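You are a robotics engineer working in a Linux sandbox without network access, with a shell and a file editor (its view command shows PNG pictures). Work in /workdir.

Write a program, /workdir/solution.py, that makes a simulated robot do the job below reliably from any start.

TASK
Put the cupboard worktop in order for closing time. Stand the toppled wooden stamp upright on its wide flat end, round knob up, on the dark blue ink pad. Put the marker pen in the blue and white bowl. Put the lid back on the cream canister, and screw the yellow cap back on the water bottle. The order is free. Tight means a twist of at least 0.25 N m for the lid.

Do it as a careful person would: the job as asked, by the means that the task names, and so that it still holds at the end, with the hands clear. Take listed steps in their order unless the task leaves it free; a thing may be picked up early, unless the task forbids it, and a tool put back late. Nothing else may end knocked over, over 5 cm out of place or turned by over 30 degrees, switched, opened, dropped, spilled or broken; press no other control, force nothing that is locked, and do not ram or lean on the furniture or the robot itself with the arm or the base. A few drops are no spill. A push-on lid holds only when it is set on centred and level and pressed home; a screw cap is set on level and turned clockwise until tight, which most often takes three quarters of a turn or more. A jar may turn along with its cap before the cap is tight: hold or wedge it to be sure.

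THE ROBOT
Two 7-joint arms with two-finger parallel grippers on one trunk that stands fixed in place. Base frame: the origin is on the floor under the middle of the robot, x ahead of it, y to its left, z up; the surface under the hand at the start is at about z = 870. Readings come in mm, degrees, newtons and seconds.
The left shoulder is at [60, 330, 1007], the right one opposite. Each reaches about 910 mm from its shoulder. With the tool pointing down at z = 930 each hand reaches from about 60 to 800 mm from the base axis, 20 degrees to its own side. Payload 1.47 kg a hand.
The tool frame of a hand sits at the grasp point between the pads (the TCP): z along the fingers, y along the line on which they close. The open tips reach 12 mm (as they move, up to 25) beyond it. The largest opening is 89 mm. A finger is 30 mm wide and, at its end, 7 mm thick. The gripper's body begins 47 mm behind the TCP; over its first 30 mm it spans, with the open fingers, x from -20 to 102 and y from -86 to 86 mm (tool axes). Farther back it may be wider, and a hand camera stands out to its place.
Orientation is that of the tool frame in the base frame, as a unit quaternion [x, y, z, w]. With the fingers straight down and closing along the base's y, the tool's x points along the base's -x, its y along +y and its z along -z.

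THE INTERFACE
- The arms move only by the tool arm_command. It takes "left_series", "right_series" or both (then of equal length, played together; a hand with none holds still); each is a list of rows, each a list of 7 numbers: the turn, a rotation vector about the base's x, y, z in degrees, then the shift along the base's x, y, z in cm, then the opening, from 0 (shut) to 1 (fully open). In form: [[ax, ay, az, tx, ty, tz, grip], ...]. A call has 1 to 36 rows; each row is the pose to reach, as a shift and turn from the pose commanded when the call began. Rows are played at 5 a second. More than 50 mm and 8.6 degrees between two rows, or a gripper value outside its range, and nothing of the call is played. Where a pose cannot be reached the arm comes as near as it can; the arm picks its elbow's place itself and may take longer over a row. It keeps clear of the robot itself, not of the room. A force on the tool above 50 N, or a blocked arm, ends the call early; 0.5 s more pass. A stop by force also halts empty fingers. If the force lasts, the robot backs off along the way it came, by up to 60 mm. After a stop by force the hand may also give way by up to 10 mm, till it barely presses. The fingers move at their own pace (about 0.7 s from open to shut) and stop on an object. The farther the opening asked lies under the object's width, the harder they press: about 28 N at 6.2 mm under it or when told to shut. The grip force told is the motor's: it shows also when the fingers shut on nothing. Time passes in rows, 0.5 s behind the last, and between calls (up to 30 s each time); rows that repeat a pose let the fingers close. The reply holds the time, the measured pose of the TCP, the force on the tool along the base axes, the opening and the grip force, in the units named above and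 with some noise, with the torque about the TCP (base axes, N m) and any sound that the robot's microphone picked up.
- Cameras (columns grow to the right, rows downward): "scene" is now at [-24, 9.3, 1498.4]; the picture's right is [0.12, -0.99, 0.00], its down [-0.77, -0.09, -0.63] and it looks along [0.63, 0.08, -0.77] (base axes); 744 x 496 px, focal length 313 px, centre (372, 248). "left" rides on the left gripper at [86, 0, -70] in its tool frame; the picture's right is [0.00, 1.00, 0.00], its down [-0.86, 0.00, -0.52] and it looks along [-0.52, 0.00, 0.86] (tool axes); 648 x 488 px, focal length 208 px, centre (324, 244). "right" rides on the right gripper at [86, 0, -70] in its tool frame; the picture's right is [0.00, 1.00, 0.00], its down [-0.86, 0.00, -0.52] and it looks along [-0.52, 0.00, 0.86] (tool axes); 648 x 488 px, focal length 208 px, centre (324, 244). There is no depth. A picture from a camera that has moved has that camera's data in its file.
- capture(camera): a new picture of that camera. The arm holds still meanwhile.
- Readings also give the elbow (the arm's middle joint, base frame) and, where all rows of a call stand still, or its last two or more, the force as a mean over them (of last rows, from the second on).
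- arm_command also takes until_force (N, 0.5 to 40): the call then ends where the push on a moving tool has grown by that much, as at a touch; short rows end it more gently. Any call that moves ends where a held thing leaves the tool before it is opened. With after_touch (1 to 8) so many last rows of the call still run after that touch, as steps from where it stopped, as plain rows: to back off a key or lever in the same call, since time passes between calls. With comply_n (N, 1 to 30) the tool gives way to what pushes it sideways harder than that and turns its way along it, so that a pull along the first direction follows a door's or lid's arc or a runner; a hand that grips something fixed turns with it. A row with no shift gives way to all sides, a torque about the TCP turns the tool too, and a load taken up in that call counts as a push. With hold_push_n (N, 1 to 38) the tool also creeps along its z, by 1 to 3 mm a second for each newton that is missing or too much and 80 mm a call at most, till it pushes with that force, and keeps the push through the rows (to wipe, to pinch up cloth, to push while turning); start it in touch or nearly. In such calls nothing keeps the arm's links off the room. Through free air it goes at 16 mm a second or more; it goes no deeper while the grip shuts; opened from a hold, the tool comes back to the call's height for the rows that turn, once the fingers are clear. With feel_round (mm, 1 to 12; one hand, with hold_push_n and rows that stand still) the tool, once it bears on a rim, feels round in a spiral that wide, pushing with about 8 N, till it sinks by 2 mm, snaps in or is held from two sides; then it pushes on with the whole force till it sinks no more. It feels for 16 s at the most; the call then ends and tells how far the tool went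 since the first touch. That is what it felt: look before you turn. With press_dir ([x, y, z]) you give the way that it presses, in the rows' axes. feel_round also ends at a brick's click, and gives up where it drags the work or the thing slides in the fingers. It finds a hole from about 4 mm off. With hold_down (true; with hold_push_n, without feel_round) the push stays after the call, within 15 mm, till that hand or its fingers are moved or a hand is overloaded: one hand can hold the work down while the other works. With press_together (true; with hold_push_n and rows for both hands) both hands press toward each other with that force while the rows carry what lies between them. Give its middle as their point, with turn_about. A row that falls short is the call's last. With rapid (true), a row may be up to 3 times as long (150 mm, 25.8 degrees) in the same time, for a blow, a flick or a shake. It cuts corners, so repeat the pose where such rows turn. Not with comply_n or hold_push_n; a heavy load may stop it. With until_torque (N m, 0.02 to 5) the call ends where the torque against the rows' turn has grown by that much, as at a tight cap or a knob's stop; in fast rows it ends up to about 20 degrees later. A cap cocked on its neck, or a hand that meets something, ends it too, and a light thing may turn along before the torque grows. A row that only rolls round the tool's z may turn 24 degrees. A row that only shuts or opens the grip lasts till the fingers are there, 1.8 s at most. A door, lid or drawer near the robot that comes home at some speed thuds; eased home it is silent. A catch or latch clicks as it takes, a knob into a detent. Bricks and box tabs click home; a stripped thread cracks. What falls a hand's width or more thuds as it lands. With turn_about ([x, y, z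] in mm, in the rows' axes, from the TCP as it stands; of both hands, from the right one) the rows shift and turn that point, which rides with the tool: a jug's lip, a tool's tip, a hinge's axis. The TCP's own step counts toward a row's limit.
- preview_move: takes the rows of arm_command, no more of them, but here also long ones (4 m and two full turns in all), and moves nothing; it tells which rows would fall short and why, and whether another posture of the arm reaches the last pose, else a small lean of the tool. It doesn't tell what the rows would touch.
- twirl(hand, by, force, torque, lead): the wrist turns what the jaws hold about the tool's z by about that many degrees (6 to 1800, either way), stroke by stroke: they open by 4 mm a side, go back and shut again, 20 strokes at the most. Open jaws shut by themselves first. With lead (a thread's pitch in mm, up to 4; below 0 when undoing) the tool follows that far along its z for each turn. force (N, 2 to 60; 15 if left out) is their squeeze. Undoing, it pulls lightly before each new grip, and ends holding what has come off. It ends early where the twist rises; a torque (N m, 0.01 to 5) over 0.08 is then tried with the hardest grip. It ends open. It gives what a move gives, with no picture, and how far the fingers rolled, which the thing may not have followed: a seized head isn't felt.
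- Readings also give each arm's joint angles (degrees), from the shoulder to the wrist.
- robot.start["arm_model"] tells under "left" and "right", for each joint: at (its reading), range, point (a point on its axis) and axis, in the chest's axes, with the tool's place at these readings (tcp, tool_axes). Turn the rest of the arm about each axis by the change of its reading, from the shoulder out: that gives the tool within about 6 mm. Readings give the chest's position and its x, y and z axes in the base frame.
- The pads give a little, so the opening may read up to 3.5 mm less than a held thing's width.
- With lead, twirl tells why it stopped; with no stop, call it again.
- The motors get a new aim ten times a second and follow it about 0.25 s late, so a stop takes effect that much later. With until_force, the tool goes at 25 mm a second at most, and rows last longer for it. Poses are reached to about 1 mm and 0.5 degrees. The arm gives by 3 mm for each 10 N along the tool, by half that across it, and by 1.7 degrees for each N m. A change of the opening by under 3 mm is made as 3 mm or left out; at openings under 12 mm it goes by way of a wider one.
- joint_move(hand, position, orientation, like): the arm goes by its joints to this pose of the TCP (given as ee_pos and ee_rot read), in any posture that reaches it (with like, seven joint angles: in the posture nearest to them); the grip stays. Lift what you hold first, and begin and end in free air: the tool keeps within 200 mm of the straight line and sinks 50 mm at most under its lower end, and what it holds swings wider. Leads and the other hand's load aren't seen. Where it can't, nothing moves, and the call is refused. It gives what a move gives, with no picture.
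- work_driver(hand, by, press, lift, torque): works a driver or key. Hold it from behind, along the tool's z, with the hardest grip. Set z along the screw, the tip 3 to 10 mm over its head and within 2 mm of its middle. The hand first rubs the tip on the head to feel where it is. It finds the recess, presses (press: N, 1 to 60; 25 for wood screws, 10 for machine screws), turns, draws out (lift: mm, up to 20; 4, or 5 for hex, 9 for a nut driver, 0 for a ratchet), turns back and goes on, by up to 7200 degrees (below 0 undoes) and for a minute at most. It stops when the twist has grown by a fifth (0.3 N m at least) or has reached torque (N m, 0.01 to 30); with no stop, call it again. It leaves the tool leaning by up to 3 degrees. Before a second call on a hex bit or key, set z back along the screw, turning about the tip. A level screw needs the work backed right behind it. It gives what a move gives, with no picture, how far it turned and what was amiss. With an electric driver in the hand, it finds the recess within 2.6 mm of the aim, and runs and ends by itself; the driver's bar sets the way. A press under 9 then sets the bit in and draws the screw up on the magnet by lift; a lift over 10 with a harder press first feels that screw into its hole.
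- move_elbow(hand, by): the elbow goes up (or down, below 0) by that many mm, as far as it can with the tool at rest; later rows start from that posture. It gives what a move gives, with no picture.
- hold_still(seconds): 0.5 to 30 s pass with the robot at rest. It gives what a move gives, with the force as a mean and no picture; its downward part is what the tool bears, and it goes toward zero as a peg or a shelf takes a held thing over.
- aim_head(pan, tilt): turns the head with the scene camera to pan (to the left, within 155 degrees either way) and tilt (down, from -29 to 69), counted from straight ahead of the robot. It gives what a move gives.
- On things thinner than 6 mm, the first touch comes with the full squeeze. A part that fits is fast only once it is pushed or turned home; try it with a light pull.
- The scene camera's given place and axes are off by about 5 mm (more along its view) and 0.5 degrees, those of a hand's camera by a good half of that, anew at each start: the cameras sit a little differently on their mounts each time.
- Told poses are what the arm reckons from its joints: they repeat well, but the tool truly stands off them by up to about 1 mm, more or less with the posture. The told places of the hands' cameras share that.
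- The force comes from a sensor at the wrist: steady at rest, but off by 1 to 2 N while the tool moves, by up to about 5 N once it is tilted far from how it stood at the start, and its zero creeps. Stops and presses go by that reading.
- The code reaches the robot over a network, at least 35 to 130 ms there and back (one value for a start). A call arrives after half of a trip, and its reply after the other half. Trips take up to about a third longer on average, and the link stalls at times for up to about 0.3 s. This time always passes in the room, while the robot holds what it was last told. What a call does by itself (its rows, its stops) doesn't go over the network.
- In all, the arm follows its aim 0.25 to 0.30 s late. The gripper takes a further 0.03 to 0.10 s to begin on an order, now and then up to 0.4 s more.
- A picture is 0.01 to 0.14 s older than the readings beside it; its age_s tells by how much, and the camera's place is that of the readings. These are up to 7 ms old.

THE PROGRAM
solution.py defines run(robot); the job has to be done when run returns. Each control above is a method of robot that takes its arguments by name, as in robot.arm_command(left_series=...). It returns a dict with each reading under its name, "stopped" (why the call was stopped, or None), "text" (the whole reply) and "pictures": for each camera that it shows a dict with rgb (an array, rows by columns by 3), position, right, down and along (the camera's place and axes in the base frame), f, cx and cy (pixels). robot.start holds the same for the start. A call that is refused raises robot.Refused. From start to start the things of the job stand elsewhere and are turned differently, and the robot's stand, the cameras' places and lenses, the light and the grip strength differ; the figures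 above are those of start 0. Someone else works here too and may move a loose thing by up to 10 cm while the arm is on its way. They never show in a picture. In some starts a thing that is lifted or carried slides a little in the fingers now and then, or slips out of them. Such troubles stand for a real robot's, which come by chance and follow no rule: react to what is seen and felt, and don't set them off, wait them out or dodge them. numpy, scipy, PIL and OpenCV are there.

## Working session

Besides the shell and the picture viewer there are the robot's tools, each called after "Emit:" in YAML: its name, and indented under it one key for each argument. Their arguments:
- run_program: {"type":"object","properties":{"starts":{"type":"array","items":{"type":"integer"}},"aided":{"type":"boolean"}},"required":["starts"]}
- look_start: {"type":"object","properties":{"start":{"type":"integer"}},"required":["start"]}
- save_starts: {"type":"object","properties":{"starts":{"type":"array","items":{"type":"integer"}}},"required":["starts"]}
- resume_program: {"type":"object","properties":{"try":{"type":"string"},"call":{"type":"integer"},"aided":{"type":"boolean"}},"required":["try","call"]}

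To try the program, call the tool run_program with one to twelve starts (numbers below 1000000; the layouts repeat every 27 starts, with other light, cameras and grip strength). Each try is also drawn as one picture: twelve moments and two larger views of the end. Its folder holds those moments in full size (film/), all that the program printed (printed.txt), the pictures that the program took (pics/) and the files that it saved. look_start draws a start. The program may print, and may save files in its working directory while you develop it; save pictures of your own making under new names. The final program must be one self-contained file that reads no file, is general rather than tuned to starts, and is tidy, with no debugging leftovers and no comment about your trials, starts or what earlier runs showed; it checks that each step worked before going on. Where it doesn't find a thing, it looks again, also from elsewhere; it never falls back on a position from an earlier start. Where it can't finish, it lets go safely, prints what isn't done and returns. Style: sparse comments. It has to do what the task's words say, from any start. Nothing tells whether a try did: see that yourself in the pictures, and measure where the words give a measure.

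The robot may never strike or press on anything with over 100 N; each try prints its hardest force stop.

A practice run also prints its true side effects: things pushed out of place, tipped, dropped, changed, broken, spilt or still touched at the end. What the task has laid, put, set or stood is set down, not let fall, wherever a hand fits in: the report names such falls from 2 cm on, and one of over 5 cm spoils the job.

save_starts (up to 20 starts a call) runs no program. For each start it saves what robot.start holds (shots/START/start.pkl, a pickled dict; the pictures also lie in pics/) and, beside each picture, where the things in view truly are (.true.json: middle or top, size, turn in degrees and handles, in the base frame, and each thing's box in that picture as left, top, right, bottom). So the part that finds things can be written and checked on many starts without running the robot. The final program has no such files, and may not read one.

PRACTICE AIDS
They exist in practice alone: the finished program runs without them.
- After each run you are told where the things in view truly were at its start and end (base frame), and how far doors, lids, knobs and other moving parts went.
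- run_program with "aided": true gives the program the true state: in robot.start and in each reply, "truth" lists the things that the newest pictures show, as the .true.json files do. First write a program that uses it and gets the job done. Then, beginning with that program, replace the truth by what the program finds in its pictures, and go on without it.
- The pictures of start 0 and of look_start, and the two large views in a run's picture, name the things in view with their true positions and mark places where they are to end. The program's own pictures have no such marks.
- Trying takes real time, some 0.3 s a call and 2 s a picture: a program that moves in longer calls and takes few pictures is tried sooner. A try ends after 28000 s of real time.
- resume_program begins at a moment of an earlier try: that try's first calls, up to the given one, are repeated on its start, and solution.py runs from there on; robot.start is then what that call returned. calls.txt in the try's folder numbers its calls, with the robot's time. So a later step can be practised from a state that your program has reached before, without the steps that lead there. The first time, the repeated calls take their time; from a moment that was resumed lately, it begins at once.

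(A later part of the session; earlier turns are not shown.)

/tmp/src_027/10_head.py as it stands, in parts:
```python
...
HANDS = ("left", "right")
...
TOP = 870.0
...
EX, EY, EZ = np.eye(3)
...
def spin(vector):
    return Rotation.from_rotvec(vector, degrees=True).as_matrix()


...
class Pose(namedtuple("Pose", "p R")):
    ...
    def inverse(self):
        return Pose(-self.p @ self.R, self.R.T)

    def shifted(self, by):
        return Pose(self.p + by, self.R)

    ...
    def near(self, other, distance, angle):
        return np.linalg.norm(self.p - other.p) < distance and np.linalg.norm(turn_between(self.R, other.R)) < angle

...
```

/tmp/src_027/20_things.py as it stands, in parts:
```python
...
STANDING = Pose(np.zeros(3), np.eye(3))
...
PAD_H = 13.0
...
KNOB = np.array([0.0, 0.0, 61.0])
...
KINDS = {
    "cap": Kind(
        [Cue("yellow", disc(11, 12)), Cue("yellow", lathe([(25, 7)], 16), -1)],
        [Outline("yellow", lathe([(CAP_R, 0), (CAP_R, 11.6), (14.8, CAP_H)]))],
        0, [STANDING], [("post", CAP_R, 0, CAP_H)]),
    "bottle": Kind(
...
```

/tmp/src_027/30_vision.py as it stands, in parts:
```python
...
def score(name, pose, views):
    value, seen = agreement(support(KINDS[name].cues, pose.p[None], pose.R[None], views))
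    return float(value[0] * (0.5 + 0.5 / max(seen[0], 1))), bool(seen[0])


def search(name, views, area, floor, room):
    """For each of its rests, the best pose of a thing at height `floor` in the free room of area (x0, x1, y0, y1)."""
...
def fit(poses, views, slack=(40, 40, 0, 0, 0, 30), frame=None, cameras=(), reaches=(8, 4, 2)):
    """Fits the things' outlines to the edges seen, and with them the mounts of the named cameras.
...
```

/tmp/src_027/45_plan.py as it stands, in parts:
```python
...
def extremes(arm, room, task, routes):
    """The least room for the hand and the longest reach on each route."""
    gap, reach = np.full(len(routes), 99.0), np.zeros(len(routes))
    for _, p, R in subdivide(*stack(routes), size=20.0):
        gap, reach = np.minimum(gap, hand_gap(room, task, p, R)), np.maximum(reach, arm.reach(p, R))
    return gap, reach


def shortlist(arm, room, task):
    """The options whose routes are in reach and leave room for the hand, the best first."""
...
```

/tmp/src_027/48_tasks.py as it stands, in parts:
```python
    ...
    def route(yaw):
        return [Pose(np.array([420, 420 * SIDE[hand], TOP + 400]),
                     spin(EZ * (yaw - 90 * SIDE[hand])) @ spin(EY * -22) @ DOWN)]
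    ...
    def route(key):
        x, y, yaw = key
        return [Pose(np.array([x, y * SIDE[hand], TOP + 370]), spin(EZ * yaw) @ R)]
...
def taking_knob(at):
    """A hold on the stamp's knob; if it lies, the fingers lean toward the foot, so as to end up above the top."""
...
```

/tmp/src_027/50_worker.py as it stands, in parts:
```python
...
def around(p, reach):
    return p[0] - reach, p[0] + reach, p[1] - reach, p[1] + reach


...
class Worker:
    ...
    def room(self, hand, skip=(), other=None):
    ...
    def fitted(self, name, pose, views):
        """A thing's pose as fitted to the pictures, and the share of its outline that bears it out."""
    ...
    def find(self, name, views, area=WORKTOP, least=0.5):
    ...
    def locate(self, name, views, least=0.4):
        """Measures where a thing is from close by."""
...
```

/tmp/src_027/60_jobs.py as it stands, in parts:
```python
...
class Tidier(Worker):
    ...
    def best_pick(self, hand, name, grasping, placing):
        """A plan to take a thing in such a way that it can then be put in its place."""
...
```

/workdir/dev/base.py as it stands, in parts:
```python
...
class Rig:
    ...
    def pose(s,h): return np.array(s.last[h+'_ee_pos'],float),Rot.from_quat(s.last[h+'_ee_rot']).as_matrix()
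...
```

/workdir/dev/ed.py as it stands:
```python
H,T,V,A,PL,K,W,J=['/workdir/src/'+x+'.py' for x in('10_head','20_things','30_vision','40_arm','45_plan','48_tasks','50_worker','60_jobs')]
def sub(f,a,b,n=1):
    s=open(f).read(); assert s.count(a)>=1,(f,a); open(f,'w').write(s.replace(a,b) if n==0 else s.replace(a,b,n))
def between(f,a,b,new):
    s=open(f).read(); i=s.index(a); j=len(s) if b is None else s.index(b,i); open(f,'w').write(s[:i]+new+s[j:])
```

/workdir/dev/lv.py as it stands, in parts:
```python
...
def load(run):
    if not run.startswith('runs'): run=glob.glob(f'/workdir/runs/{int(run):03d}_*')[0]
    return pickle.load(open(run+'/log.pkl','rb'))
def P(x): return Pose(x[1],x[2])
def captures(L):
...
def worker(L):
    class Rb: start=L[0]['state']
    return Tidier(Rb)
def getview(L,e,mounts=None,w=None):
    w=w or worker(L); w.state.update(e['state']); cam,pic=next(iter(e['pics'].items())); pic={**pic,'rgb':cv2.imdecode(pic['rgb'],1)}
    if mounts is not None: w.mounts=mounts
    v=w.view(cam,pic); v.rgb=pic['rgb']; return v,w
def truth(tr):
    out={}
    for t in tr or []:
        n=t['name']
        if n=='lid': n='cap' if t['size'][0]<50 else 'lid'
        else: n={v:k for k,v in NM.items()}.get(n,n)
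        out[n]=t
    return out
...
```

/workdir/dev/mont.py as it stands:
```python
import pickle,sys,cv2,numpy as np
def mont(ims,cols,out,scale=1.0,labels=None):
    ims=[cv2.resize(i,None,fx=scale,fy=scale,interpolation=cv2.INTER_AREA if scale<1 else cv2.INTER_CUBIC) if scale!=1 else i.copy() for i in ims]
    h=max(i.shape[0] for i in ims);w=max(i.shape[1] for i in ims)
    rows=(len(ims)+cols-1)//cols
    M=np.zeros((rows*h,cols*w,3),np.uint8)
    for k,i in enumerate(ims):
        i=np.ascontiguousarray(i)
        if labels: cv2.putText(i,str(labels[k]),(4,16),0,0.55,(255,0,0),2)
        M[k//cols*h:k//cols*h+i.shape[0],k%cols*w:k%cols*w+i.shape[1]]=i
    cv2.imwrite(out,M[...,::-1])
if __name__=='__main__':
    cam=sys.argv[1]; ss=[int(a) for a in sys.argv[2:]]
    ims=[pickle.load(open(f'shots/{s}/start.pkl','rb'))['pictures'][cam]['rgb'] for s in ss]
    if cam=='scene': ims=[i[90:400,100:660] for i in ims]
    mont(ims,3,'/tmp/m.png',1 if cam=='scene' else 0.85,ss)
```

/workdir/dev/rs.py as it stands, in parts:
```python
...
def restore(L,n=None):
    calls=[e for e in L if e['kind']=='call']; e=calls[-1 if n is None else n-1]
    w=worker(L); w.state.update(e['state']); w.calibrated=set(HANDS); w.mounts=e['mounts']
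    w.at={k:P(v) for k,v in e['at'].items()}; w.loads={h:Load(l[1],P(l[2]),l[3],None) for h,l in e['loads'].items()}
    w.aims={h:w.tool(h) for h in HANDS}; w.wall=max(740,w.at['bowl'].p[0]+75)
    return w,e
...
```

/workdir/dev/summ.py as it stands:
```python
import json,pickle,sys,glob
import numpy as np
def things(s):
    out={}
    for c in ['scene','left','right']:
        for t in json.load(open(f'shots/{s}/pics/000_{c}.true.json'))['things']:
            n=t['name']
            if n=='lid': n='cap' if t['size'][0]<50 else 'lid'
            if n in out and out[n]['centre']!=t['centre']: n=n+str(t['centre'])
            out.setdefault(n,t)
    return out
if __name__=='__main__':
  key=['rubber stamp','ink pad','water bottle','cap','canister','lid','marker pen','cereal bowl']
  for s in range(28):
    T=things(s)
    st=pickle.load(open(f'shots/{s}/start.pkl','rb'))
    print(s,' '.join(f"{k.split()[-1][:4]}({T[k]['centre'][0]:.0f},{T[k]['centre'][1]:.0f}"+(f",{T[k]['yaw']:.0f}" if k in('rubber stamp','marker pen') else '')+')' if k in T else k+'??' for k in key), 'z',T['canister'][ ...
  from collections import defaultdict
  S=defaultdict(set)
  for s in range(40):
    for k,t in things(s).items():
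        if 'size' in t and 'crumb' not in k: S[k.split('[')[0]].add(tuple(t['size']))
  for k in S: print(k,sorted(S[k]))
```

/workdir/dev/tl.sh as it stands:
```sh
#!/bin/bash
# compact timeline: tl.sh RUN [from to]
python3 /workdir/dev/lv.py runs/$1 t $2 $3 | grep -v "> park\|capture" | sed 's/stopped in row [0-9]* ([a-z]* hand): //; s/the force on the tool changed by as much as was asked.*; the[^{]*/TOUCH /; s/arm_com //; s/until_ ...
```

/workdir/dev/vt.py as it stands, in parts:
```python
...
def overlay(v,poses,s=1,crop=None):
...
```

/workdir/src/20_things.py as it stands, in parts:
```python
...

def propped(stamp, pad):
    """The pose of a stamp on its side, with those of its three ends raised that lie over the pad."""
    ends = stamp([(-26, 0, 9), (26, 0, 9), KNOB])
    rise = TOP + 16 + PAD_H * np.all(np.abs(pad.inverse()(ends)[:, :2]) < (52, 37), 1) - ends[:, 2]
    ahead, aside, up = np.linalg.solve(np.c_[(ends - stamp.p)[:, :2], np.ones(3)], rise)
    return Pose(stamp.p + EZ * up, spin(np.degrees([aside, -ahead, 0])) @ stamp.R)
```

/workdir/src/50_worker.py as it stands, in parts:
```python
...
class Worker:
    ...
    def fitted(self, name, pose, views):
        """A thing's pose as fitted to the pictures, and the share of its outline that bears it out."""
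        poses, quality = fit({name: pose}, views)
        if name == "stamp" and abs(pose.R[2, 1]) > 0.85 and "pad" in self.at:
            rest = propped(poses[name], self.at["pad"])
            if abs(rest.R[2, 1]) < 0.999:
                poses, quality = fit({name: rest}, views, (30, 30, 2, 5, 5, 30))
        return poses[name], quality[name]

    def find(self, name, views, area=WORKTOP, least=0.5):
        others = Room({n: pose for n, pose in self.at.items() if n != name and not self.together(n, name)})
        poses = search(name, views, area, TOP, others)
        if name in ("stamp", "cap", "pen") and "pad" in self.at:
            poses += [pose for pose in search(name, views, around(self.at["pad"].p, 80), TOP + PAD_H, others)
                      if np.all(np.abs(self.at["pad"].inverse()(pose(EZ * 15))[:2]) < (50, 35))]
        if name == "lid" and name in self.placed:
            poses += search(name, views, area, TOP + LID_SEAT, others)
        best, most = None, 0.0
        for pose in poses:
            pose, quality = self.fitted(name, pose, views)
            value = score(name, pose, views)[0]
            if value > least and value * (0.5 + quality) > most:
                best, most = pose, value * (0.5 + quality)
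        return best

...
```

```bash
cd /workdir && python3 - <<'P'
import sys; sys.path.insert(0,'dev')
from vt import *
for s in range(40):
    T=things(s)
    g=lambda n:(T[n]['centre'],round(T[n]['yaw']),T[n].get('tilt')) if n in T else None
    print(s,g('rubber stamp'),g('ink pad'))
P
cat runs/020_start26/printed.txt | tail; dev/tl.sh 028_start107 | grep -n "TROUBLE\|> stand_stamp\|> put_pen\|stamp" | head -70
```

```text
0 ([319.0, 265.0, 886.0], 100, 89) ([305.0, 153.0, 876.0], -38, 0)
1 ([427.0, 271.0, 886.0], 96, 89) ([398.0, 192.0, 876.0], -51, 0)
2 ([321.0, 235.0, 886.0], 80, 89) ([282.0, 162.0, 876.0], -122, 0)
3 ([419.0, 215.0, 886.0], 100, 89) ([359.0, 12.0, 876.0], -50, 0)
4 ([369.0, 265.0, 886.0], 100, 89) ([299.0, 173.0, 876.0], 81, 0)
5 ([369.0, 315.0, 886.0], 100, 89) ([359.0, 210.0, 876.0], 96, 0)
6 ([369.0, 265.0, 886.0], 100, 89) ([449.0, 82.0, 876.0], 11, 0)
7 ([369.0, 265.0, 886.0], 100, 89) ([425.0, 48.0, 876.0], 73, 0)
8 ([423.0, 263.0, 886.0], 105, 89) ([396.0, 200.0, 876.0], 6, 0)
9 ([464.0, 308.0, 886.0], 28, 89) ([400.0, 198.0, 876.0], 45, 0)
10 ([319.0, 215.0, 886.0], 100, 89) ([303.0, -7.0, 876.0], -93, 0)
11 ([398.0, 257.0, 886.0], 142, 89) ([395.0, 185.0, 876.0], -159, 0)
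12 ([419.0, 315.0, 886.0], 100, 89) ([511.0, 150.0, 876.0], -167, 0)
13 ([419.0, 215.0, 886.0], 100, 89) ([410.0, 81.0, 876.0], 91, 0)
14 ([369.0, 265.0, 886.0], 100, 89) ([362.0, 188.0, 876.0], -77, 0)
15 ([369.0, 315.0, 886.0], 100, 89) ([312.0, -1.0, 876.0], 82, 0)
16 ([360.0, 277.0, 886.0], 102, 89) ([373.0, 204.0, 876.0], -46, 0)
17 ([369.0, 265.0, 886.0], 100, 89) ([550.0, 82.0, 876.0], -28, 0)
18 ([369.0, 265.0, 886.0], 100, 89) ([390.0, 148.0, 876.0], 100, 0)
19 ([319.0, 265.0, 886.0], 100, 89) ([560.0, 180.0, 876.0], -60, 0)
20 ([419.0, 315.0, 886.0], 100, 89) ([352.0, 197.0, 876.0], -45, 0)
21 ([369.0, 315.0, 886.0], 100, 89) ([286.0, 231.0, 876.0], 106, 0)
22 ([421.0, 328.0, 886.0], 81, 89) ([322.0, 280.0, 876.0], 176, 0)
23 ([367.0, 316.0, 886.0], 96, 89) ([372.0, 247.0, 876.0], 163, 0)
24 ([419.0, 265.0, 886.0], 100, 89) ([408.0, 80.0, 876.0], -145, 0)
25 ([419.0, 215.0, 886.0], 100, 89) ([372.0, 102.0, 876.0], 65, 0)
26 ([420.0, 216.0, 897.0], 97, 85) ([413.0, 198.0, 876.0], -83, 0)
27 ([319.0, 265.0, 886.0], 100, 89) ([305.0, 153.0, 876.0], -38, 0)
28 ([427.0, 271.0, 886.0], 96, 89) ([398.0, 192.0, 876.0], -51, 0)
29 ([321.0, 235.0, 886.0], 80, 89) ([282.0, 162.0, 876.0], -122, 0)
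30 ([419.0, 215.0, 886.0], 100, 89) ([359.0, 12.0, 876.0], -50, 0)
31 ([369.0, 265.0, 886.0], 100, 89) ([299.0, 173.0, 876.0], 81, 0)
32 ([369.0, 315.0, 886.0], 100, 89) ([359.0, 210.0, 876.0], 96, 0)
33 ([369.0, 265.0, 886.0], 100, 89) ([449.0, 82.0, 876.0], 11, 0)
34 ([369.0, 265.0, 886.0], 100, 89) ([425.0, 48.0, 876.0], 73, 0)
35 ([423.0, 264.0, 886.0], 105, 89) ([396.0, 200.0, 876.0], 6, 0)
36 ([464.0, 308.0, 886.0], 28, 89) ([400.0, 198.0, 876.0], 45, 0)
37 ([319.0, 215.0, 886.0], 100, 89) ([303.0, -7.0, 876.0], -93, 0)
38 ([398.0, 257.0, 886.0], 142, 89) ([395.0, 185.0, 876.0], -159, 0)
39 ([419.0, 315.0, 886.0], 100, 89) ([511.0, 150.0, 876.0], -167, 0)
cap 0.2 0.3 {'bottle': np.float64(0.819672131147541), 'cap': np.float64(0.6721311475409836)}
lid 119.2 ['snap']
pen 544
Trouble: neither hand can bring the stamp to its place.
Trouble: neither hand can bring the stamp to its place.
stamp 20.33147144448833 [-0.40624514  0.54371301 13.        ] 1.2074182697257333e-06
24:       stamp [440.2 227.5 891.8] err [20.2 11.5 -5.2]
100:   > put_pen_away
113:      TROUBLE close_on the fingers did not get round the pen
114:      TROUBLE take the fingers did not get round the pen
115:      TROUBLE put_pen_away the fingers did not get round the pen
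129:   > put_pen_away
151:      TROUBLE locate the bowl is not where it was
153:      TROUBLE confirm the bowl is not where it was
154:      TROUBLE put_pen_away the bowl is not where it was
189:   > stand_stamp
190:   > take stamp
191:      TROUBLE take neither hand can bring the stamp to its place
192:      TROUBLE stand_stamp neither hand can bring the stamp to its place
193:   > take stamp
194:   > approach right stamp
197:      TROUBLE locate the stamp is not where it was
198:      located stamp [443.1 227.2 890.6] err [23.1 11.2 -6.4]
199:      TROUBLE approach the stamp is not where it was
200:      TROUBLE take the stamp is not where it was
225:   > stand_stamp
226:   > take stamp
227:      TROUBLE take neither hand can bring the stamp to its place
228:      TROUBLE stand_stamp neither hand can bring the stamp to its place
229:   > take stamp
230:   > approach left stamp
233:      located stamp [417.6 217.9 890.9] err [-2.4  1.9 -6.1]
234:      TROUBLE approach no free way to the stamp
235:      TROUBLE take no free way to the stamp
248:   > put_pen_away
274:   > stand_stamp
275:   > take stamp
276:      TROUBLE take neither hand can bring the stamp to its place
277:      TROUBLE stand_stamp neither hand can bring the stamp to its place
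278:   > take stamp
279:   > approach left stamp
282:      located stamp [419.2 216.3 895.8] err [-0.8  0.3 -1.2]
283:      TROUBLE approach no free way to the stamp
284:      TROUBLE take no free way to the stamp
297:   > stand_stamp
298:   > take stamp
299:      TROUBLE take neither hand can bring the stamp to its place
300:      TROUBLE stand_stamp neither hand can bring the stamp to its place
301:   > take stamp
302:   > approach left stamp
305:      TROUBLE locate the stamp is not where it was
306:      located stamp [443.3 228.  890.2] err [23.3 12.  -6.8]
307:      TROUBLE approach the stamp is not where it was
308:      TROUBLE take the stamp is not where it was
321:   > stand_stamp
322:   > take stamp
323:      TROUBLE take neither hand can bring the stamp to its place
324:      TROUBLE stand_stamp neither hand can bring the stamp to its place
325:   > take stamp
326:   > approach left stamp
329:      TROUBLE locate the stamp is not where it was
330:      located stamp [440.5 228.2 891.9] err [20.5 12.2 -5.1]
331:      TROUBLE approach the stamp is not where it was
332:      TROUBLE take the stamp is not where it was
```

```bash
cd /workdir && dev/tl.sh 028_start107 | sed -n '1,30p;186,236p;274,285p'; python3 - <<'P'
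import sys; sys.path.insert(0,'dev')
from vt import *
T=things(26); print(T['rubber stamp']); print(T['ink pad']); print(T['roll of bin bags'])
P
python3 dev/lv.py runs/028_start107 t | grep capture | sed -n '1,8p'
```

```text
   > get_ready
  1 t   5.2 [cpu 4] aim_hea   
   > take_stock
  2 t  10.2 joint_m l [420.2 419.8 1270.1] F[0.2 -0.2 -0.2] op88.9   
  3 t  11.2 l [419.8 420.1 1270.3] F[0.2 -0.3 -0.2] op88.9   
  4 t  16.2 joint_m r [419.9 -419.8 1270.2] F[-0.3 -0.3 0.0] op88.9   
  5 t  17.1 r [419.9 -420.0 1269.9] F[-0.4 -0.2 -0.1] op88.9   
  9 t  24.4 [cpu 4] l [414.6 139.1 1270.0] F[-0.3 -0.1 -0.1] op88.9   
 10 t  25.7 l [424.0 135.0 1224.8] F[0.1 0.1 0.3] op88.9   
 12 t  27.2 l [414.8 140.2 1269.8] F[-0.1 -0.1 0.1] op88.9   
 13 t  29.7 l [419.8 420.2 1269.8] F[0.6 -0.4 0.1] op88.9   
 14 t  32.3 r [415.1 -139.2 1269.9] F[-0.2 -0.4 -0.4] op88.9   
 15 t  33.6 r [423.8 -135.5 1224.7] F[0.1 -0.1 -0.2] op88.9   
 17 t  35.2 r [414.1 -139.6 1270.0] F[-0.3 -0.2 0.0] op88.9   
 18 t  37.7 r [419.8 -420.2 1269.9] F[-0.5 -0.2 -0.1] op88.9   
       canister [ 427.1 -247.9  937.5] err [ 1.1 -4.9  0.5]
       bowl [661.8 -94.1 904. ] err [4.8 0.9 0. ]
       lid [ 572.6 -256.7  892. ] err [ 2.6 -2.7  0. ]
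       pad [412.3 199.  876.5] err [-0.7  1.   0.5]
       roll [493.9 231.1 896. ] err [-0.1  1.1  0. ]
       spray [ 675.1  118.5 1005. ] err [5.1 1.5 0. ]
       cap [351.  -54.2 876.6] err [ 1.  -0.2  0.6]
       bottle [389.8  35.2 976.5] err [1.8 2.2 0.5]
       stamp [440.2 227.5 891.8] err [20.2 11.5 -5.2]
       pen [ 453.1 -146.5  879. ] err [ 3.1 -2.5  0. ]
       {'scene': [-0.71 -2.01 -0.17 0.38 -0.07 0.36] 'left': [0.79 0.18 -2.59 -0.04 0.05 0.03] 'right': [0.0 0.0 0.0 0.0 0.0 0.0]}
   > cap_bottle
   > choose_capping
   > approach left bottle
 19 t  62.1 [cpu 20] joint_m l [387.7 44.9 1214.9] F[0.4 -0.1 -0.8] op88.9   
178 t 409.3 r [329.0 -80.8 1224.7] F[-0.4 -0.1 0.2] op88.9   
180 t 410.8 r [327.9 -81.1 1270.0] F[-0.7 0.0 0.2] op88.9   
181 t 413.5 r [419.0 -420.4 1269.8] F[-1.0 0.0 0.3] op88.9   
   > stand_stamp
   > take stamp
      TROUBLE take neither hand can bring the stamp to its place
      TROUBLE stand_stamp neither hand can bring the stamp to its place
   > take stamp
   > approach right stamp
182 t 438.4 [cpu 22] r [282.1 19.6 1269.5] F[-0.5 -0.2 0.0] op32.8   
185 t 442.9 r [407.0 213.4 988.5] F[-0.6 -0.1 0.1] op32.8   
      TROUBLE locate the stamp is not where it was
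      located stamp [443.1 227.2 890.6] err [23.1 11.2 -6.4]
      TROUBLE approach the stamp is not where it was
      TROUBLE take the stamp is not where it was
   > recover
187 t 446.1 r [282.0 18.9 1270.7] F[-0.8 -0.2 0.6] op32.8   
188 t 449.2 r [419.3 -420.9 1270.1] F[-0.8 -0.2 0.3] op88.9   
   > take_stock
192 t 452.3 l [420.3 146.2 1271.6] F[-0.3 0.1 0.3] op88.9   
193 t 453.8 l [465.0 123.9 1225.4] F[-0.5 0.2 0.1] op88.5   
195 t 455.4 l [421.0 146.8 1270.6] F[-0.5 0.0 0.2] op88.9   
196 t 457.6 l [419.9 420.1 1270.2] F[0.2 -0.6 0.2] op88.9   
197 t 460.2 r [419.7 -146.9 1270.1] F[-0.7 0.0 0.1] op88.9   
198 t 461.7 r [464.5 -125.0 1225.4] F[-0.9 -0.1 -0.1] op88.9   
200 t 463.2 r [419.6 -148.1 1270.7] F[-0.9 -0.3 0.0] op88.9   
201 t 465.6 r [419.1 -420.2 1270.4] F[-0.6 -0.1 0.0] op88.9   
202 t 472.9 [cpu 5] l [474.7 166.0 1270.5] F[-0.5 -0.2 0.4] op88.5   
203 t 474.4 l [530.5 144.0 1225.7] F[-0.5 -0.3 0.1] op88.5   
205 t 477.4 l [344.7 83.9 1226.0] F[-0.3 -0.1 0.5] op88.9   
206 t 478.5 l [345.1 84.0 1226.0] F[-0.4 -0.2 0.2] op88.9   
208 t 480.0 l [345.4 84.1 1270.5] F[-0.2 0.3 0.1] op88.9   
209 t 482.8 l [420.4 420.1 1270.4] F[-0.1 -0.6 0.4] op88.5   
210 t 487.2 joint_m r [560.0 -195.7 1224.9] F[-0.6 -0.3 -0.1] op88.9   
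211 t 488.1 r [560.0 -196.1 1224.9] F[-0.7 -0.3 -0.2] op88.9   
213 t 489.7 r [550.3 -198.5 1225.2] F[-0.5 0.1 -0.3] op88.9   
214 t 491.8 r [344.9 -135.8 1224.6] F[-0.7 -0.1 0.0] op88.9   
216 t 496.0 joint_m r [420.3 -420.4 1270.0] F[-0.9 0.0 0.1] op88.9   
217 t 496.9 r [420.3 -420.0 1270.0] F[-1.0 0.1 0.1] op88.9   
   > stand_stamp
   > take stamp
      TROUBLE take neither hand can bring the stamp to its place
      TROUBLE stand_stamp neither hand can bring the stamp to its place
   > take stamp
   > approach left stamp
218 t 521.4 [cpu 20] l [402.4 218.4 1271.2] F[-0.4 0.0 0.0] op33.1   
221 t 525.0 l [402.7 218.9 989.2] F[-0.5 0.0 0.3] op33.1   
      located stamp [417.6 217.9 890.9] err [-2.4  1.9 -6.1]
      TROUBLE approach no free way to the stamp
      TROUBLE take no free way to the stamp
   > recover
   > stand_stamp
   > take stamp
      TROUBLE take neither hand can bring the stamp to its place
      TROUBLE stand_stamp neither hand can bring the stamp to its place
   > take stamp
   > approach left stamp
265 t 636.4 [cpu 25] l [402.7 221.5 1270.9] F[-0.2 -0.2 0.5] op32.8   
268 t 640.1 l [402.6 221.6 989.4] F[-0.1 -0.3 0.6] op32.8   
      located stamp [419.2 216.3 895.8] err [-0.8  0.3 -1.2]
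      TROUBLE approach no free way to the stamp
      TROUBLE take no free way to the stamp
   > recover
{'name': 'rubber stamp', 'centre': [420.0, 216.0, 897.0], 'size': [62.0, 32.0, 78.0], 'yaw': 97.0, 'tilt': 85, 'foot_top_z': [878.0, 916.0], 'handles': [[398.0, 214.0, 899.0]], 'box': [286, 243, 311, 271]}
{'name': 'ink pad', 'centre': [413.0, 198.0, 876.0], 'size': [100.0, 70.0, 13.0], 'yaw': -83.0, 'tilt': 0, 'foot_top_z': [870.0, 883.0], 'box': [285, 253, 325, 279]}
{'name': 'roll of bin bags', 'centre': [494.0, 230.0, 896.0], 'size': [190.0, 50.0, 53.0], 'yaw': 90.0, 'tilt': 2, 'foot_top_z': [869.0, 924.0], 'box': [262, 227, 333, 247]}
  6 t   0.0 capture scene  
  7 t   0.0 capture left  
  8 t   0.0 capture right  
 11 t   0.0 capture left  
 16 t   0.0 capture right  
 21 t   0.0 capture left  
 22 t   0.0 capture scene  
 24 t   0.0 capture left  
```

```bash
cd /workdir && cat dev/vt.py; dev/tl.sh 020_start26 | tail -40
```

```text
import sys,pickle,time,glob
sys.path.insert(0,'/workdir/dev')
from summ import things
from mont import mont
for f in sorted(glob.glob('/workdir/src/[1-6]*.py')): exec(compile(open(f).read(),f,'exec'))
np.set_printoptions(precision=1,suppress=True,linewidth=170)
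NM={'cap':'cap','bottle':'water bottle','canister':'canister','lid':'lid','pad':'ink pad','bowl':'cereal bowl','pen':'marker pen','stamp':'rubber stamp','spray':'spray bottle','roll':'roll of bin bags'}
CEN={'stamp':[0,0,39]}
def mkview(cam,pic,read,mount=None):
    parts=[]
    if cam!='scene':
        tool=Pose(np.array(read[cam+'_ee_pos']),Rotation.from_quat(read[cam+'_ee_rot']).as_matrix())
        parts=[tool(p) for p in gripper_parts(read[cam+'_opening'])]
    v=View(cam,pic,np.zeros(6) if mount is None else mount).hiding(parts); v.rgb=pic['rgb']; return v
def overlay(v,poses,s=1,crop=None):
    im=v.rgb.copy(); im[v.free<.5,0]=np.minimum(255,im[v.free<.5,0].astype(int)+50)
    im=cv2.resize(im,None,fx=s,fy=s,interpolation=cv2.INTER_CUBIC)
    for n,p in poses.items():
        if p is None: continue
        for pts in [o.points for o in KINDS[n].outlines] or [KINDS[n].cues[0].points]:
            uv=v.pixels(p(pts))
            if np.isfinite(uv).all(): cv2.polylines(im,[cv2.convexHull(((uv*s-.5)*16).astype(np.int32))],True,(255,0,255),1,cv2.LINE_AA,4)
    if crop is not None:
        c=(v.pixels(crop[0])*s).astype(int); r=crop[1]*s; im=np.pad(im,((r,r),(r,r),(0,0)))[c[1]:c[1]+2*r,c[0]:c[0]+2*r]
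    return im
if __name__=='__main__':
    names=sys.argv[1].split(',') if sys.argv[1]!='all' else list(NM)
    ss=[int(a) for a in sys.argv[2:]] or range(40); res={n:[] for n in names}; tt={n:0 for n in names}; ims=[]
    for s in ss:
        st=pickle.load(open(f'/workdir/shots/{s}/start.pkl','rb')); T=things(s)
        V=[mkview(c,p,st) for c,p in st['pictures'].items()]; P={}
        for n in names:
            t0=time.time(); p=(search(n,V,(190,880,-520,460),TOP,Room({}))+[None])[0]; tt[n]+=time.time()-t0; P[n]=p
            if p is None: print(s,n,'none'); continue
            sc=score(n,p,V)[0]; q=0
            if KINDS[n].outlines: pp,q=fit({n:p},V); p=pp[n]; q=q[n]; P[n]=p
            if NM[n] in T:
                e=apart(p(CEN.get(n,[0,0,0])),T[NM[n]]['centre']); ye=wrap(bearing(p.R[:,0])-T[NM[n]]['yaw']) if KINDS[n].symmetry else 0
                ye=(ye+90)%180-90
                if e>12 or abs(ye)>12: print(s,n,'err',round(e),round(ye),p.p,T[NM[n]]['centre'],round(sc,2),support(KINDS[n].cues,p.p[None],p.R[None],V).T*100)
                res[n].append([e,abs(ye),sc*100,q*100])
            else: res[n].append([0,0,sc*100,q*100]); print(s,n,'(no truth)',p.p,round(sc,2)) if sc<.4 else 0
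        ims+=[overlay(v,P) for v in V]
    for n in names: r=np.array(res[n]); print(n.ljust(9),'t %.2f'%(tt[n]/len(ss)),'err,yaw,score,q: min',r.min(0),'med',np.median(r,0),'max',r.max(0))
    mont(ims[:6],3,'/tmp/m.png',0.85)
   > take_stock
137 t 256.2 l [415.1 139.7 1269.6] F[-0.2 -0.1 0.0] op88.8   
138 t 257.4 l [423.6 135.3 1224.2] F[-0.1 0.0 0.2] op88.8   
140 t 258.7 l [414.5 141.2 1269.4] F[-0.3 0.0 0.0] op88.8   
141 t 261.0 l [419.3 420.1 1269.7] F[-0.2 0.0 0.0] op88.8   
142 t 263.7 r [414.9 -140.0 1270.3] F[-0.6 0.0 -0.4] op88.8   
143 t 264.8 r [424.3 -135.5 1224.3] F[-0.6 0.5 0.0] op88.8   
145 t 266.1 r [415.5 -140.3 1269.6] F[-0.5 0.0 -0.1] op88.8   
146 t 268.5 r [420.0 -420.3 1269.9] F[-0.6 0.3 -0.4] op88.8   
   > stand_stamp
   > take stamp
   > approach right stamp
147 t 288.6 [cpu 16] joint_m r [353.7 198.2 1215.0] F[-0.2 -0.3 -0.3] op88.8   
148 t 289.8 r [353.0 197.9 1215.3] F[-0.4 0.2 -0.3] op47.6   
151 t 292.9 r [358.7 206.6 971.3] F[-0.2 0.0 0.1] op47.6   
      located stamp [414.8 215.4 899. ] err [-5.2 -0.6  2. ]
   > close_on right stamp 31
153 t 294.0 r [352.9 207.7 971.3] F[0.1 0.3 0.1] op47.6   
154 t 295.4 r [374.8 210.1 940.2] F[-0.4 0.6 -0.6] op47.6   
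155 t 297.8 r [390.5 212.6 915.2] F[0.0 0.5 0.2] op47.6 uf=4  
156 t 299.2 r [390.6 212.6 915.1] F[-0.3 0.3 -0.3] op30.4   
157 t 300.7 r [390.5 212.9 949.9] F[-0.4 0.3 -0.7] op30.4   
      load [-38.   -0.1  52.8] [-98.7  97.6 -45. ] stamp [412.7 215.7 932.1] err [-7.3 -0.3  0.1] lean 83.2 86
   > approach right pad
159 t 302.5 r [390.3 213.1 1019.5] F[-0.5 0.7 -0.6] op30.4   
160 t 303.4 r [389.3 213.0 1046.5] F[-0.7 0.1 -0.6] op30.4   
161 t 308.4 r [400.3 191.1 1046.5] F[-0.1 0.5 -0.7] op30.4   
164 t 310.0 r [400.6 191.3 986.0] F[-0.5 0.3 -0.4] op30.4   
      load [-37.7  -0.2  52.4] [-98.5  97.5 -45.3] stamp [413.9 198.4 962.1] err [-1.1  0.4  6.1] lean 0.4 3
      located pad [412.6 197.6 876.5] err [-0.4 -0.4  0.5]
166 t 311.1 r [399.3 189.8 986.0] F[-0.1 0.1 -0.8] op30.4   
167 t 312.5 r [399.3 189.8 963.2] F[-0.2 0.3 -0.5] op30.4   
168 t 314.8 r [399.4 190.3 953.0] F[-0.2 0.2 0.6] op30.4 uf=4 TOUCH 
   > confirm right pad
      located pad [412.4 197.8 876.5] err [-0.6 -0.2  0.5]
170 t 316.1 r [399.4 190.3 952.9] F[-0.3 0.3 -0.1] op47.2   
171 t 318.4 r [359.0 168.2 991.6] F[-0.1 0.5 -0.3] op47.2   
      located stamp [412.  197.3 922. ] err [-2.   0.3  0. ]
173 t 320.8 r [358.4 168.3 1270.5] F[0.0 0.2 0.1] op47.2   
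174 t 325.0 r [419.8 -419.8 1269.8] F[-0.4 -0.2 -0.2] op88.4   
```

```bash
cd /workdir && cat > /tmp/z.py <<'P'
import sys; sys.path.insert(0,'/workdir/dev')
from rs import *
L=load('runs/028_start107'); ims=[];tags=[]
for n,e,nxt in captures(L):
    if n in (6,11,16,194,204,222,269,186):
        v,w=getview(L,e,nxt['mounts']); poses={k:P(x) for k,x in nxt['at'].items() if k in('stamp','pad','roll')}
        c=np.array([420,216,897.]); d=np.linalg.norm(c-v.told.p); r=int(75*v.focal/d)
        for ps in ({},poses):
            ims.append(cv2.resize(overlay(v,ps,4,(c,r)),(320,320))); tags.append(f'{n} {v.camera}')
mont(ims,4,'/tmp/m.png',1.0,tags)
P
python3 /tmp/z.py
```

```text
(no output)
```

View /tmp/m.png

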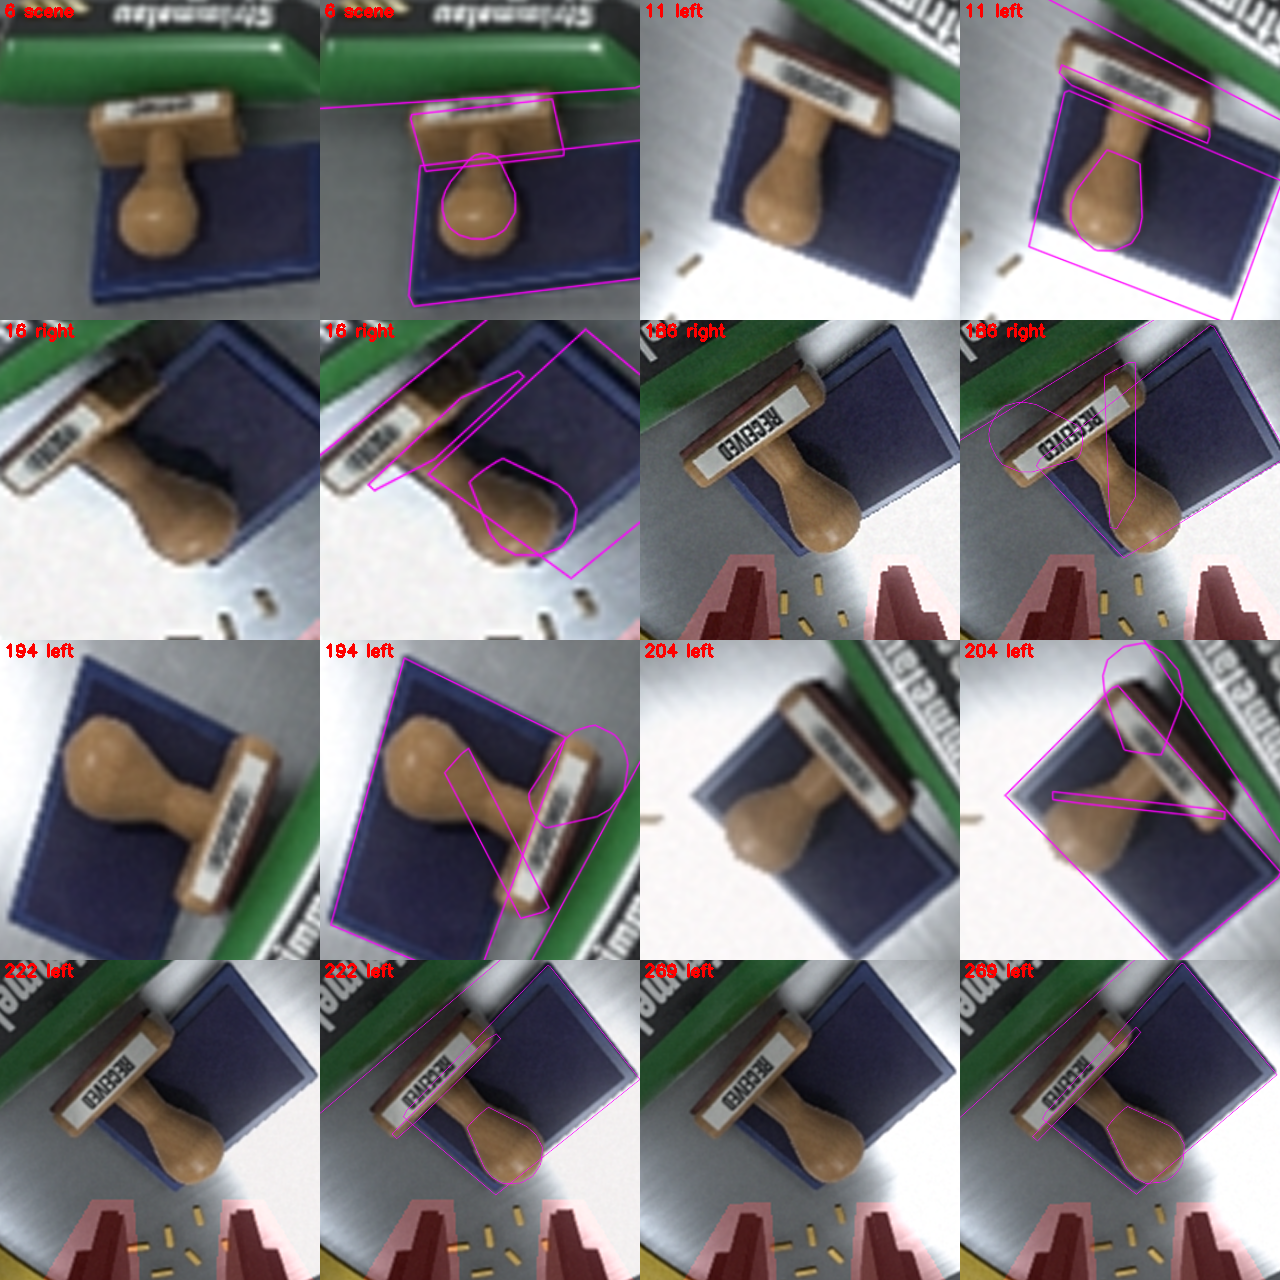

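```bash
cd /workdir && cat > /tmp/z.py <<'P'
import sys; sys.path.insert(0,'/workdir/dev')
from rs import *
L=load('runs/028_start107')
u=np.array([-22,-2.7,1.95]);u/=np.linalg.norm(u)
R=spin(EZ*97)@spin(EX*85); R=R if R[:,2]@u>0 else spin(EZ*-83)@spin(EX*85)
true=Pose(np.array([420,216,897.])-39*R[:,2],R); print(true.p,true(KNOB))
for n in (264,222,269):
    w,e=restore(L,n if n==264 else 264); 
    cand=true if n==264 else P([x for x in L if x['kind']=='call'][n]['at']['stamp'])
    w.at['stamp']=cand; w.at.pop('pen',None)
    print(n,cand.p,cand(KNOB),cand.lean,cand.R[2],'pad',w.at['pad'].p,'roll',w.at['roll'].p)
    for g in (taking_knob,taking_foot):
        t=g(w.at)
        for h in HANDS:
            sl=shortlist(w.arms[h],w.room(h),t)
            p=w.best_pick(h,'stamp',g,standing_stamp)
            print(' ',g.__name__,h,len(t.options),[(round(x[0]),x[2]) for x in sl[:6]],p and (round(p.cost),p.key))
    t=taking_knob(w.at); gap,reach=extremes(w.arms['left'],w.room('left'),t,[t.route(k) for _,k in t.options])
    print([(k,round(g,1)) for (_,k),g in zip(t.options,gap) if k[1]==0])
P
python3 /tmp/z.py
```

```text
[458.6 220.7 893.6] [398.2 213.3 898.9]
264 [458.6 220.7 893.6] [398.2 213.3 898.9] 85.0 [0.  1.  0.1] pad [412.9 198.9 870. ] roll [492.8 231.9 870. ]
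  taking_knob left 36 [(41, (34, 0, 0)), (41, (34, 0, 180)), (43, (26, 0, 0)), (43, (26, 0, 180)), (43, (42, 0, 0)), (43, (42, 0, 180))] (81, (26, 0, 0))
  taking_knob right 36 [(41, (34, 0, 0)), (41, (34, 0, 180)), (43, (26, 0, 0)), (43, (26, 0, 180)), (43, (42, 0, 0)), (43, (42, 0, 180))] (76, (34, 0, 180))
  taking_foot left 36 [(28, (20, 15.5, 0)), (28, (20, 15.5, 180)), (28, (33, 10, 0)), (28, (33, 10, 180)), (29, (40, 10, 180)), (29, (40, 10, 0))] (84, (20, 15.5, 180))
  taking_foot right 36 [(28, (20, 15.5, 0)), (28, (20, 15.5, 180)), (28, (33, 10, 0)), (28, (33, 10, 180)), (29, (40, 10, 180)), (29, (40, 10, 0))] (64, (33, 10, 180))
[((10, 0, 0), np.float64(4.0)), ((10, 0, 180), np.float64(4.0)), ((18, 0, 0), np.float64(4.0)), ((18, 0, 180), np.float64(4.0)), ((26, 0, 0), np.float64(4.0)), ((26, 0, 180), np.float64(4.0)), ((34, 0, 0), np.float64(4.0)), ((34, 0, 180), np.float64(4.0)), ((42, 0, 0), np.float64(4.0)), ((42, 0, 180), np.float64(4.0)), ((50, 0, 0), np.float64(4.1)), ((50, 0, 180), np.float64(1.5))]
222 [455.6 222.9 883.8] [396.2 215.1 894.9] 79.53592990075921 [0.  1.  0.2] pad [412.9 198.9 870. ] roll [492.8 231.9 870. ]
  taking_knob left 36 [] None
  taking_knob right 36 [] None
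  taking_foot left 36 [] None
  taking_foot right 36 [] None
[((10, 0, 0), np.float64(1.0)), ((10, 0, 180), np.float64(1.0)), ((18, 0, 0), np.float64(1.0)), ((18, 0, 180), np.float64(1.0)), ((26, 0, 0), np.float64(1.0)), ((26, 0, 180), np.float64(1.0)), ((34, 0, 0), np.float64(1.0)), ((34, 0, 180), np.float64(1.0)), ((42, 0, 0), np.float64(1.0)), ((42, 0, 180), np.float64(1.0)), ((50, 0, 0), np.float64(1.0)), ((50, 0, 180), np.float64(-2.4))]
269 [457.6 221.3 891.1] [397.5 213.6 898.5] 83.01953169344435 [0.2 1.  0.1] pad [412.9 198.9 870. ] roll [492.8 231.9 870. ]
  taking_knob left 36 [(43, (34, 0, 0)), (43, (34, 0, 180)), (46, (26, 0, 0)), (46, (26, 0, 180)), (46, (42, 0, 0)), (46, (42, 0, 180))] (83, (26, 0, 0))
  taking_knob right 36 [(43, (34, 0, 0)), (43, (34, 0, 180)), (46, (26, 0, 0)), (46, (26, 0, 180)), (46, (42, 0, 0)), (46, (42, 0, 180))] (78, (34, 0, 180))
  taking_foot left 0 [] None
  taking_foot right 0 [] None
[((10, 0, 0), np.float64(3.5)), ((10, 0, 180), np.float64(3.5)), ((18, 0, 0), np.float64(3.5)), ((18, 0, 180), np.float64(3.5)), ((26, 0, 0), np.float64(3.5)), ((26, 0, 180), np.float64(3.5)), ((34, 0, 0), np.float64(3.7)), ((34, 0, 180), np.float64(3.7)), ((42, 0, 0), np.float64(3.5)), ((42, 0, 180), np.float64(3.5)), ((50, 0, 0), np.float64(3.5)), ((50, 0, 180), np.float64(1.0))]
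```

```bash
cd /workdir && cat > /tmp/f.py <<'P'
import sys; sys.path.insert(0,'/workdir/dev')
from rs import *
def sets(L):
    """groups of views as the surveys used them"""
    out=[]; cur=[]; n=0
    for e in L:
        if e['kind']=='in' and e['fn']=='take_stock': cur=[]
        if e['kind']=='call':
            n+=1
            if e['pics']: cur.append((n,e))
        if e['kind']=='out' and e['fn']=='survey' and cur and len(cur) in (3,5): out.append(('survey',list(cur),e))
        if e['kind']=='out' and e['fn']=='locate' and e['args'][0]=='stamp' and cur: out.append(('locate',cur[-1:],e))
    return out
for run in sys.argv[1:]:
    L=load(run); done=set()
    for kind,group,o in sets(L):
        key=tuple(n for n,_ in group)
        if key in done or 'pad' not in o['at']: continue
        done.add(key); T={}
        for n,e in group: T.update(truth(e['reply']['truth']))
        if 'stamp' not in T: continue
        w=worker(L); w.calibrated=set(HANDS); w.at={k:P(v) for k,v in o['at'].items()}
        V=[getview(L,e,o['mounts'],w)[0] for n,e in group]; t0=time.time()
        if kind=='survey': w.at.pop('stamp',None); p=w.find('stamp',V)
        else:
            w.at['stamp']=P(group[0][1]['at']['stamp'])
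            try: w.locate('stamp',V); p=w.at['stamp']
            except Trouble: p=None
        t=T['stamp']
        print(run[5:],kind,key,p and f"mid {p(EZ*39)-t['centre']} knob {p(KNOB)-t['handles'][0]} lean {p.lean:.0f}/{t['tilt']} roll {np.degrees(np.arcsin(p.R[2,0])):.0f} score {score('stamp',p,V)[0]:.2f} q {w.fitted('stamp',p,V)[1]:.2f}",'%.1fs'%(time.time()-t0))
P
python3 /tmp/f.py runs/028_start107 runs/020_start26
```

```text
028_start107 survey (6, 7, 8) mid [-1.1 -0.5 -5.1] knob [-0.4 -0.7 -2.4] lean 78/85 roll -0 score 0.76 q 0.53 1.3s
028_start107 survey (6, 7, 8, 11, 16) mid [19.8  5.2 -8.8] knob [ 48.7  28.9 -13.9] lean 98/85 roll 14 score 0.66 q 0.22 2.3s
028_start107 survey (106, 107, 108, 111, 116) mid [21.3 11.6 -5.7] knob [ 55.9  31.8 -13.2] lean 105/85 roll -0 score 0.72 q 0.27 1.5s
028_start107 survey (153, 154, 155, 158, 163) mid [23.1 11.2 -6.4] knob [ 55.2  32.9 -14.2] lean 105/85 roll -0 score 0.72 q 0.30 1.4s
028_start107 locate (186,) None 0.3s
028_start107 survey (189, 190, 191, 194, 199) mid [19.6 11.8 -5.3] knob [ 54.2  32.  -12.7] lean 104/85 roll -1 score 0.71 q 0.29 1.4s
028_start107 locate (222,) mid [-2.4  1.9 -6.1] knob [-1.8  2.1 -4.1] lean 80/85 roll 0 score 0.82 q 0.61 0.5s
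028_start107 survey (225, 226, 227, 230, 235) mid [19.8 12.9 -5.2] knob [ 54.8  32.8 -12.5] lean 104/85 roll -0 score 0.75 q 0.27 1.4s
028_start107 locate (269,) mid [-0.8  0.3 -1.2] knob [-0.5  0.6 -0.5] lean 83/85 roll 14 score 0.79 q 0.56 0.5s
028_start107 survey (272, 273, 274, 277, 282) mid [23.3 12.  -6.8] knob [ 55.3  33.6 -14.8] lean 106/85 roll 0 score 0.73 q 0.26 1.4s
028_start107 locate (289,) None 0.3s
028_start107 survey (292, 293, 294, 297, 302) mid [20.5 12.2 -5.1] knob [ 54.9  32.6 -12.3] lean 104/85 roll -1 score 0.69 q 0.28 1.5s
028_start107 locate (309,) None 0.3s
028_start107 survey (312, 313, 314, 317, 322) mid [22.1 10.2 -6. ] knob [ 54.2  31.9 -13.6] lean 105/85 roll -0 score 0.74 q 0.27 1.5s
020_start26 survey (6, 7, 8) mid [ 1.7 -5.2 -5. ] knob [ 2.3 -5.2 -2.3] lean 78/85 roll -0 score 0.78 q 0.42 1.3s
020_start26 survey (6, 7, 8, 11, 16) mid [20.4  8.6 -6.3] knob [ 54.4  28.1 -14.2] lean 105/85 roll -0 score 0.69 q 0.18 2.4s
020_start26 survey (121, 122, 123, 126, 131) mid [23.6 11.1 -6. ] knob [ 56.7  31.2 -13.7] lean 105/85 roll 0 score 0.67 q 0.23 1.5s
020_start26 survey (134, 135, 136, 139, 144) mid [-0.4 -0.5 -3.7] knob [ 0.4 -1.1 -0.6] lean 76/85 roll -0 score 0.90 q 0.57 1.6s
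020_start26 locate (152,) mid [-6.5 -1.   2. ] knob [-6.3 -1.7  0. ] lean 90/85 roll 0 score 0.85 q 0.46 0.0s
020_start26 locate (172,) mid [-1.7  0.3  0. ] knob [-1.7  0.3  0. ] lean 0/0 roll 0 score 0.82 q 0.86 0.0s
```

```bash
cd /workdir && python3 - <<'P'
import sys; sys.path.insert(0,'/workdir/dev')
from ed import *
sub(W,'''        if name == "stamp" and abs(pose.R[2, 1]) > 0.85 and "pad" in self.at:
            rest = propped(poses[name], self.at["pad"])
            if abs(rest.R[2, 1]) < 0.999:
                poses, quality = fit({name: rest}, views, (30, 30, 2, 5, 5, 30))
''','''        if name == "stamp" and abs(pose.R[2, 1]) > 0.85 and "pad" in self.at:
            for _ in range(2):
                rest = propped(poses[name], self.at["pad"])
                if not rest.near(poses[name], 1, 1):
                    poses, quality = fit({name: rest}, views, (30, 30, 0.5, 5, 5, 30), STANDING.shifted(rest(KNOB)))
''')
sub(W,'''            poses += [pose for pose in search(name, views, around(self.at["pad"].p, 80), TOP + PAD_H, others)
                      if np.all(np.abs(self.at["pad"].inverse()(pose(EZ * 15))[:2]) < (50, 35))]
''','''            parts = [EZ * 15, KINDS[name].cues[0].points.mean(0)]
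            poses += [pose for pose in search(name, views, around(self.at["pad"].p, 80), TOP + PAD_H, others)
                      if over_pad(pose(parts), self.at["pad"]).any()]
''')
sub(T,'''def propped(stamp, pad):''','''def over_pad(points, pad):
    return np.all(np.abs(pad.inverse()(points)[:, :2]) < (52, 37), 1)


def propped(stamp, pad):''')
sub(T,'''PAD_H * np.all(np.abs(pad.inverse()(ends)[:, :2]) < (52, 37), 1)''','''PAD_H * over_pad(ends, pad)''')
P
python3 /tmp/f.py runs/028_start107 runs/020_start26
```

```text
028_start107 survey (6, 7, 8) mid [-1.3 -0.5 -3.5] knob [-0.4 -0.6 -0.2] lean 76/85 roll -0 score 0.76 q 0.52 1.4s
028_start107 survey (6, 7, 8, 11, 16) mid [-0.7  0.9 -3.3] knob [ 0.   1.5 -0.2] lean 76/85 roll -0 score 0.88 q 0.45 2.4s
028_start107 survey (106, 107, 108, 111, 116) mid [-0.3  1.1 -1.9] knob [ 0.2  1.5 -0. ] lean 80/85 roll 0 score 0.92 q 0.56 1.8s
028_start107 survey (153, 154, 155, 158, 163) mid [ 1.3  0.1 -2. ] knob [ 1.8  0.1 -0. ] lean 79/85 roll 0 score 0.91 q 0.48 1.8s
028_start107 locate (186,) mid [-1.8  2.  -2.4] knob [-1.2  2.2 -0.4] lean 80/85 roll 14 score 0.85 q 0.56 0.6s
028_start107 survey (189, 190, 191, 194, 199) mid [ 0.4  0.7 -1.6] knob [ 0.8  1.3 -0. ] lean 81/85 roll 0 score 0.92 q 0.54 1.9s
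028_start107 locate (222,) mid [-1.5  0.4 -2.1] knob [-0.9  0.5 -0. ] lean 79/85 roll 0 score 0.79 q 0.51 0.6s
028_start107 survey (225, 226, 227, 230, 235) mid [ 0.   1.  -1.6] knob [ 0.5  1.7 -0. ] lean 81/85 roll 0 score 0.91 q 0.58 1.8s
028_start107 locate (269,) mid [-0.8  0.5 -1.2] knob [-0.4  0.7 -0.4] lean 83/85 roll 14 score 0.79 q 0.54 0.6s
028_start107 survey (272, 273, 274, 277, 282) mid [ 1.   0.8 -2. ] knob [1.6 0.9 0. ] lean 80/85 roll 0 score 0.91 q 0.47 1.9s
028_start107 locate (289,) mid [-1.6  0.  -2. ] knob [-1.1  0.4 -0.1] lean 80/85 roll 0 score 0.81 q 0.53 0.6s
028_start107 survey (292, 293, 294, 297, 302) mid [-0.   1.6 -1.6] knob [0.4 2.3 0. ] lean 81/85 roll -0 score 0.93 q 0.56 2.0s
028_start107 locate (309,) mid [-1.  -0.1 -2.1] knob [-0.5  0.2 -0.1] lean 79/85 roll 0 score 0.76 q 0.49 0.6s
028_start107 survey (312, 313, 314, 317, 322) mid [ 1.1  0.2 -2. ] knob [ 1.6  0.5 -0. ] lean 80/85 roll 0 score 0.90 q 0.48 1.9s
020_start26 survey (6, 7, 8) mid [ 1.4 -4.5 -2.8] knob [ 2.1 -4.3 -0. ] lean 77/85 roll 0 score 0.77 q 0.45 1.4s
020_start26 survey (6, 7, 8, 11, 16) mid [-0.3 -1.9 -2.4] knob [ 0.3 -2.1 -0. ] lean 78/85 roll -0 score 0.89 q 0.49 2.7s
020_start26 survey (121, 122, 123, 126, 131) mid [-0.4 -0.8 -2.4] knob [ 0.2 -1.4 -0. ] lean 79/85 roll -0 score 0.93 q 0.55 1.9s
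020_start26 survey (134, 135, 136, 139, 144) mid [-0.6 -0.6 -2.3] knob [ 0.  -1.1  0. ] lean 79/85 roll -0 score 0.92 q 0.57 1.7s
020_start26 locate (152,) mid [-6.5 -1.   2. ] knob [-6.3 -1.7  0. ] lean 90/85 roll 0 score 0.85 q 0.46 0.0s
020_start26 locate (172,) mid [-1.7  0.3  0. ] knob [-1.7  0.3  0. ] lean 0/0 roll 0 score 0.82 q 0.86 0.0s
```

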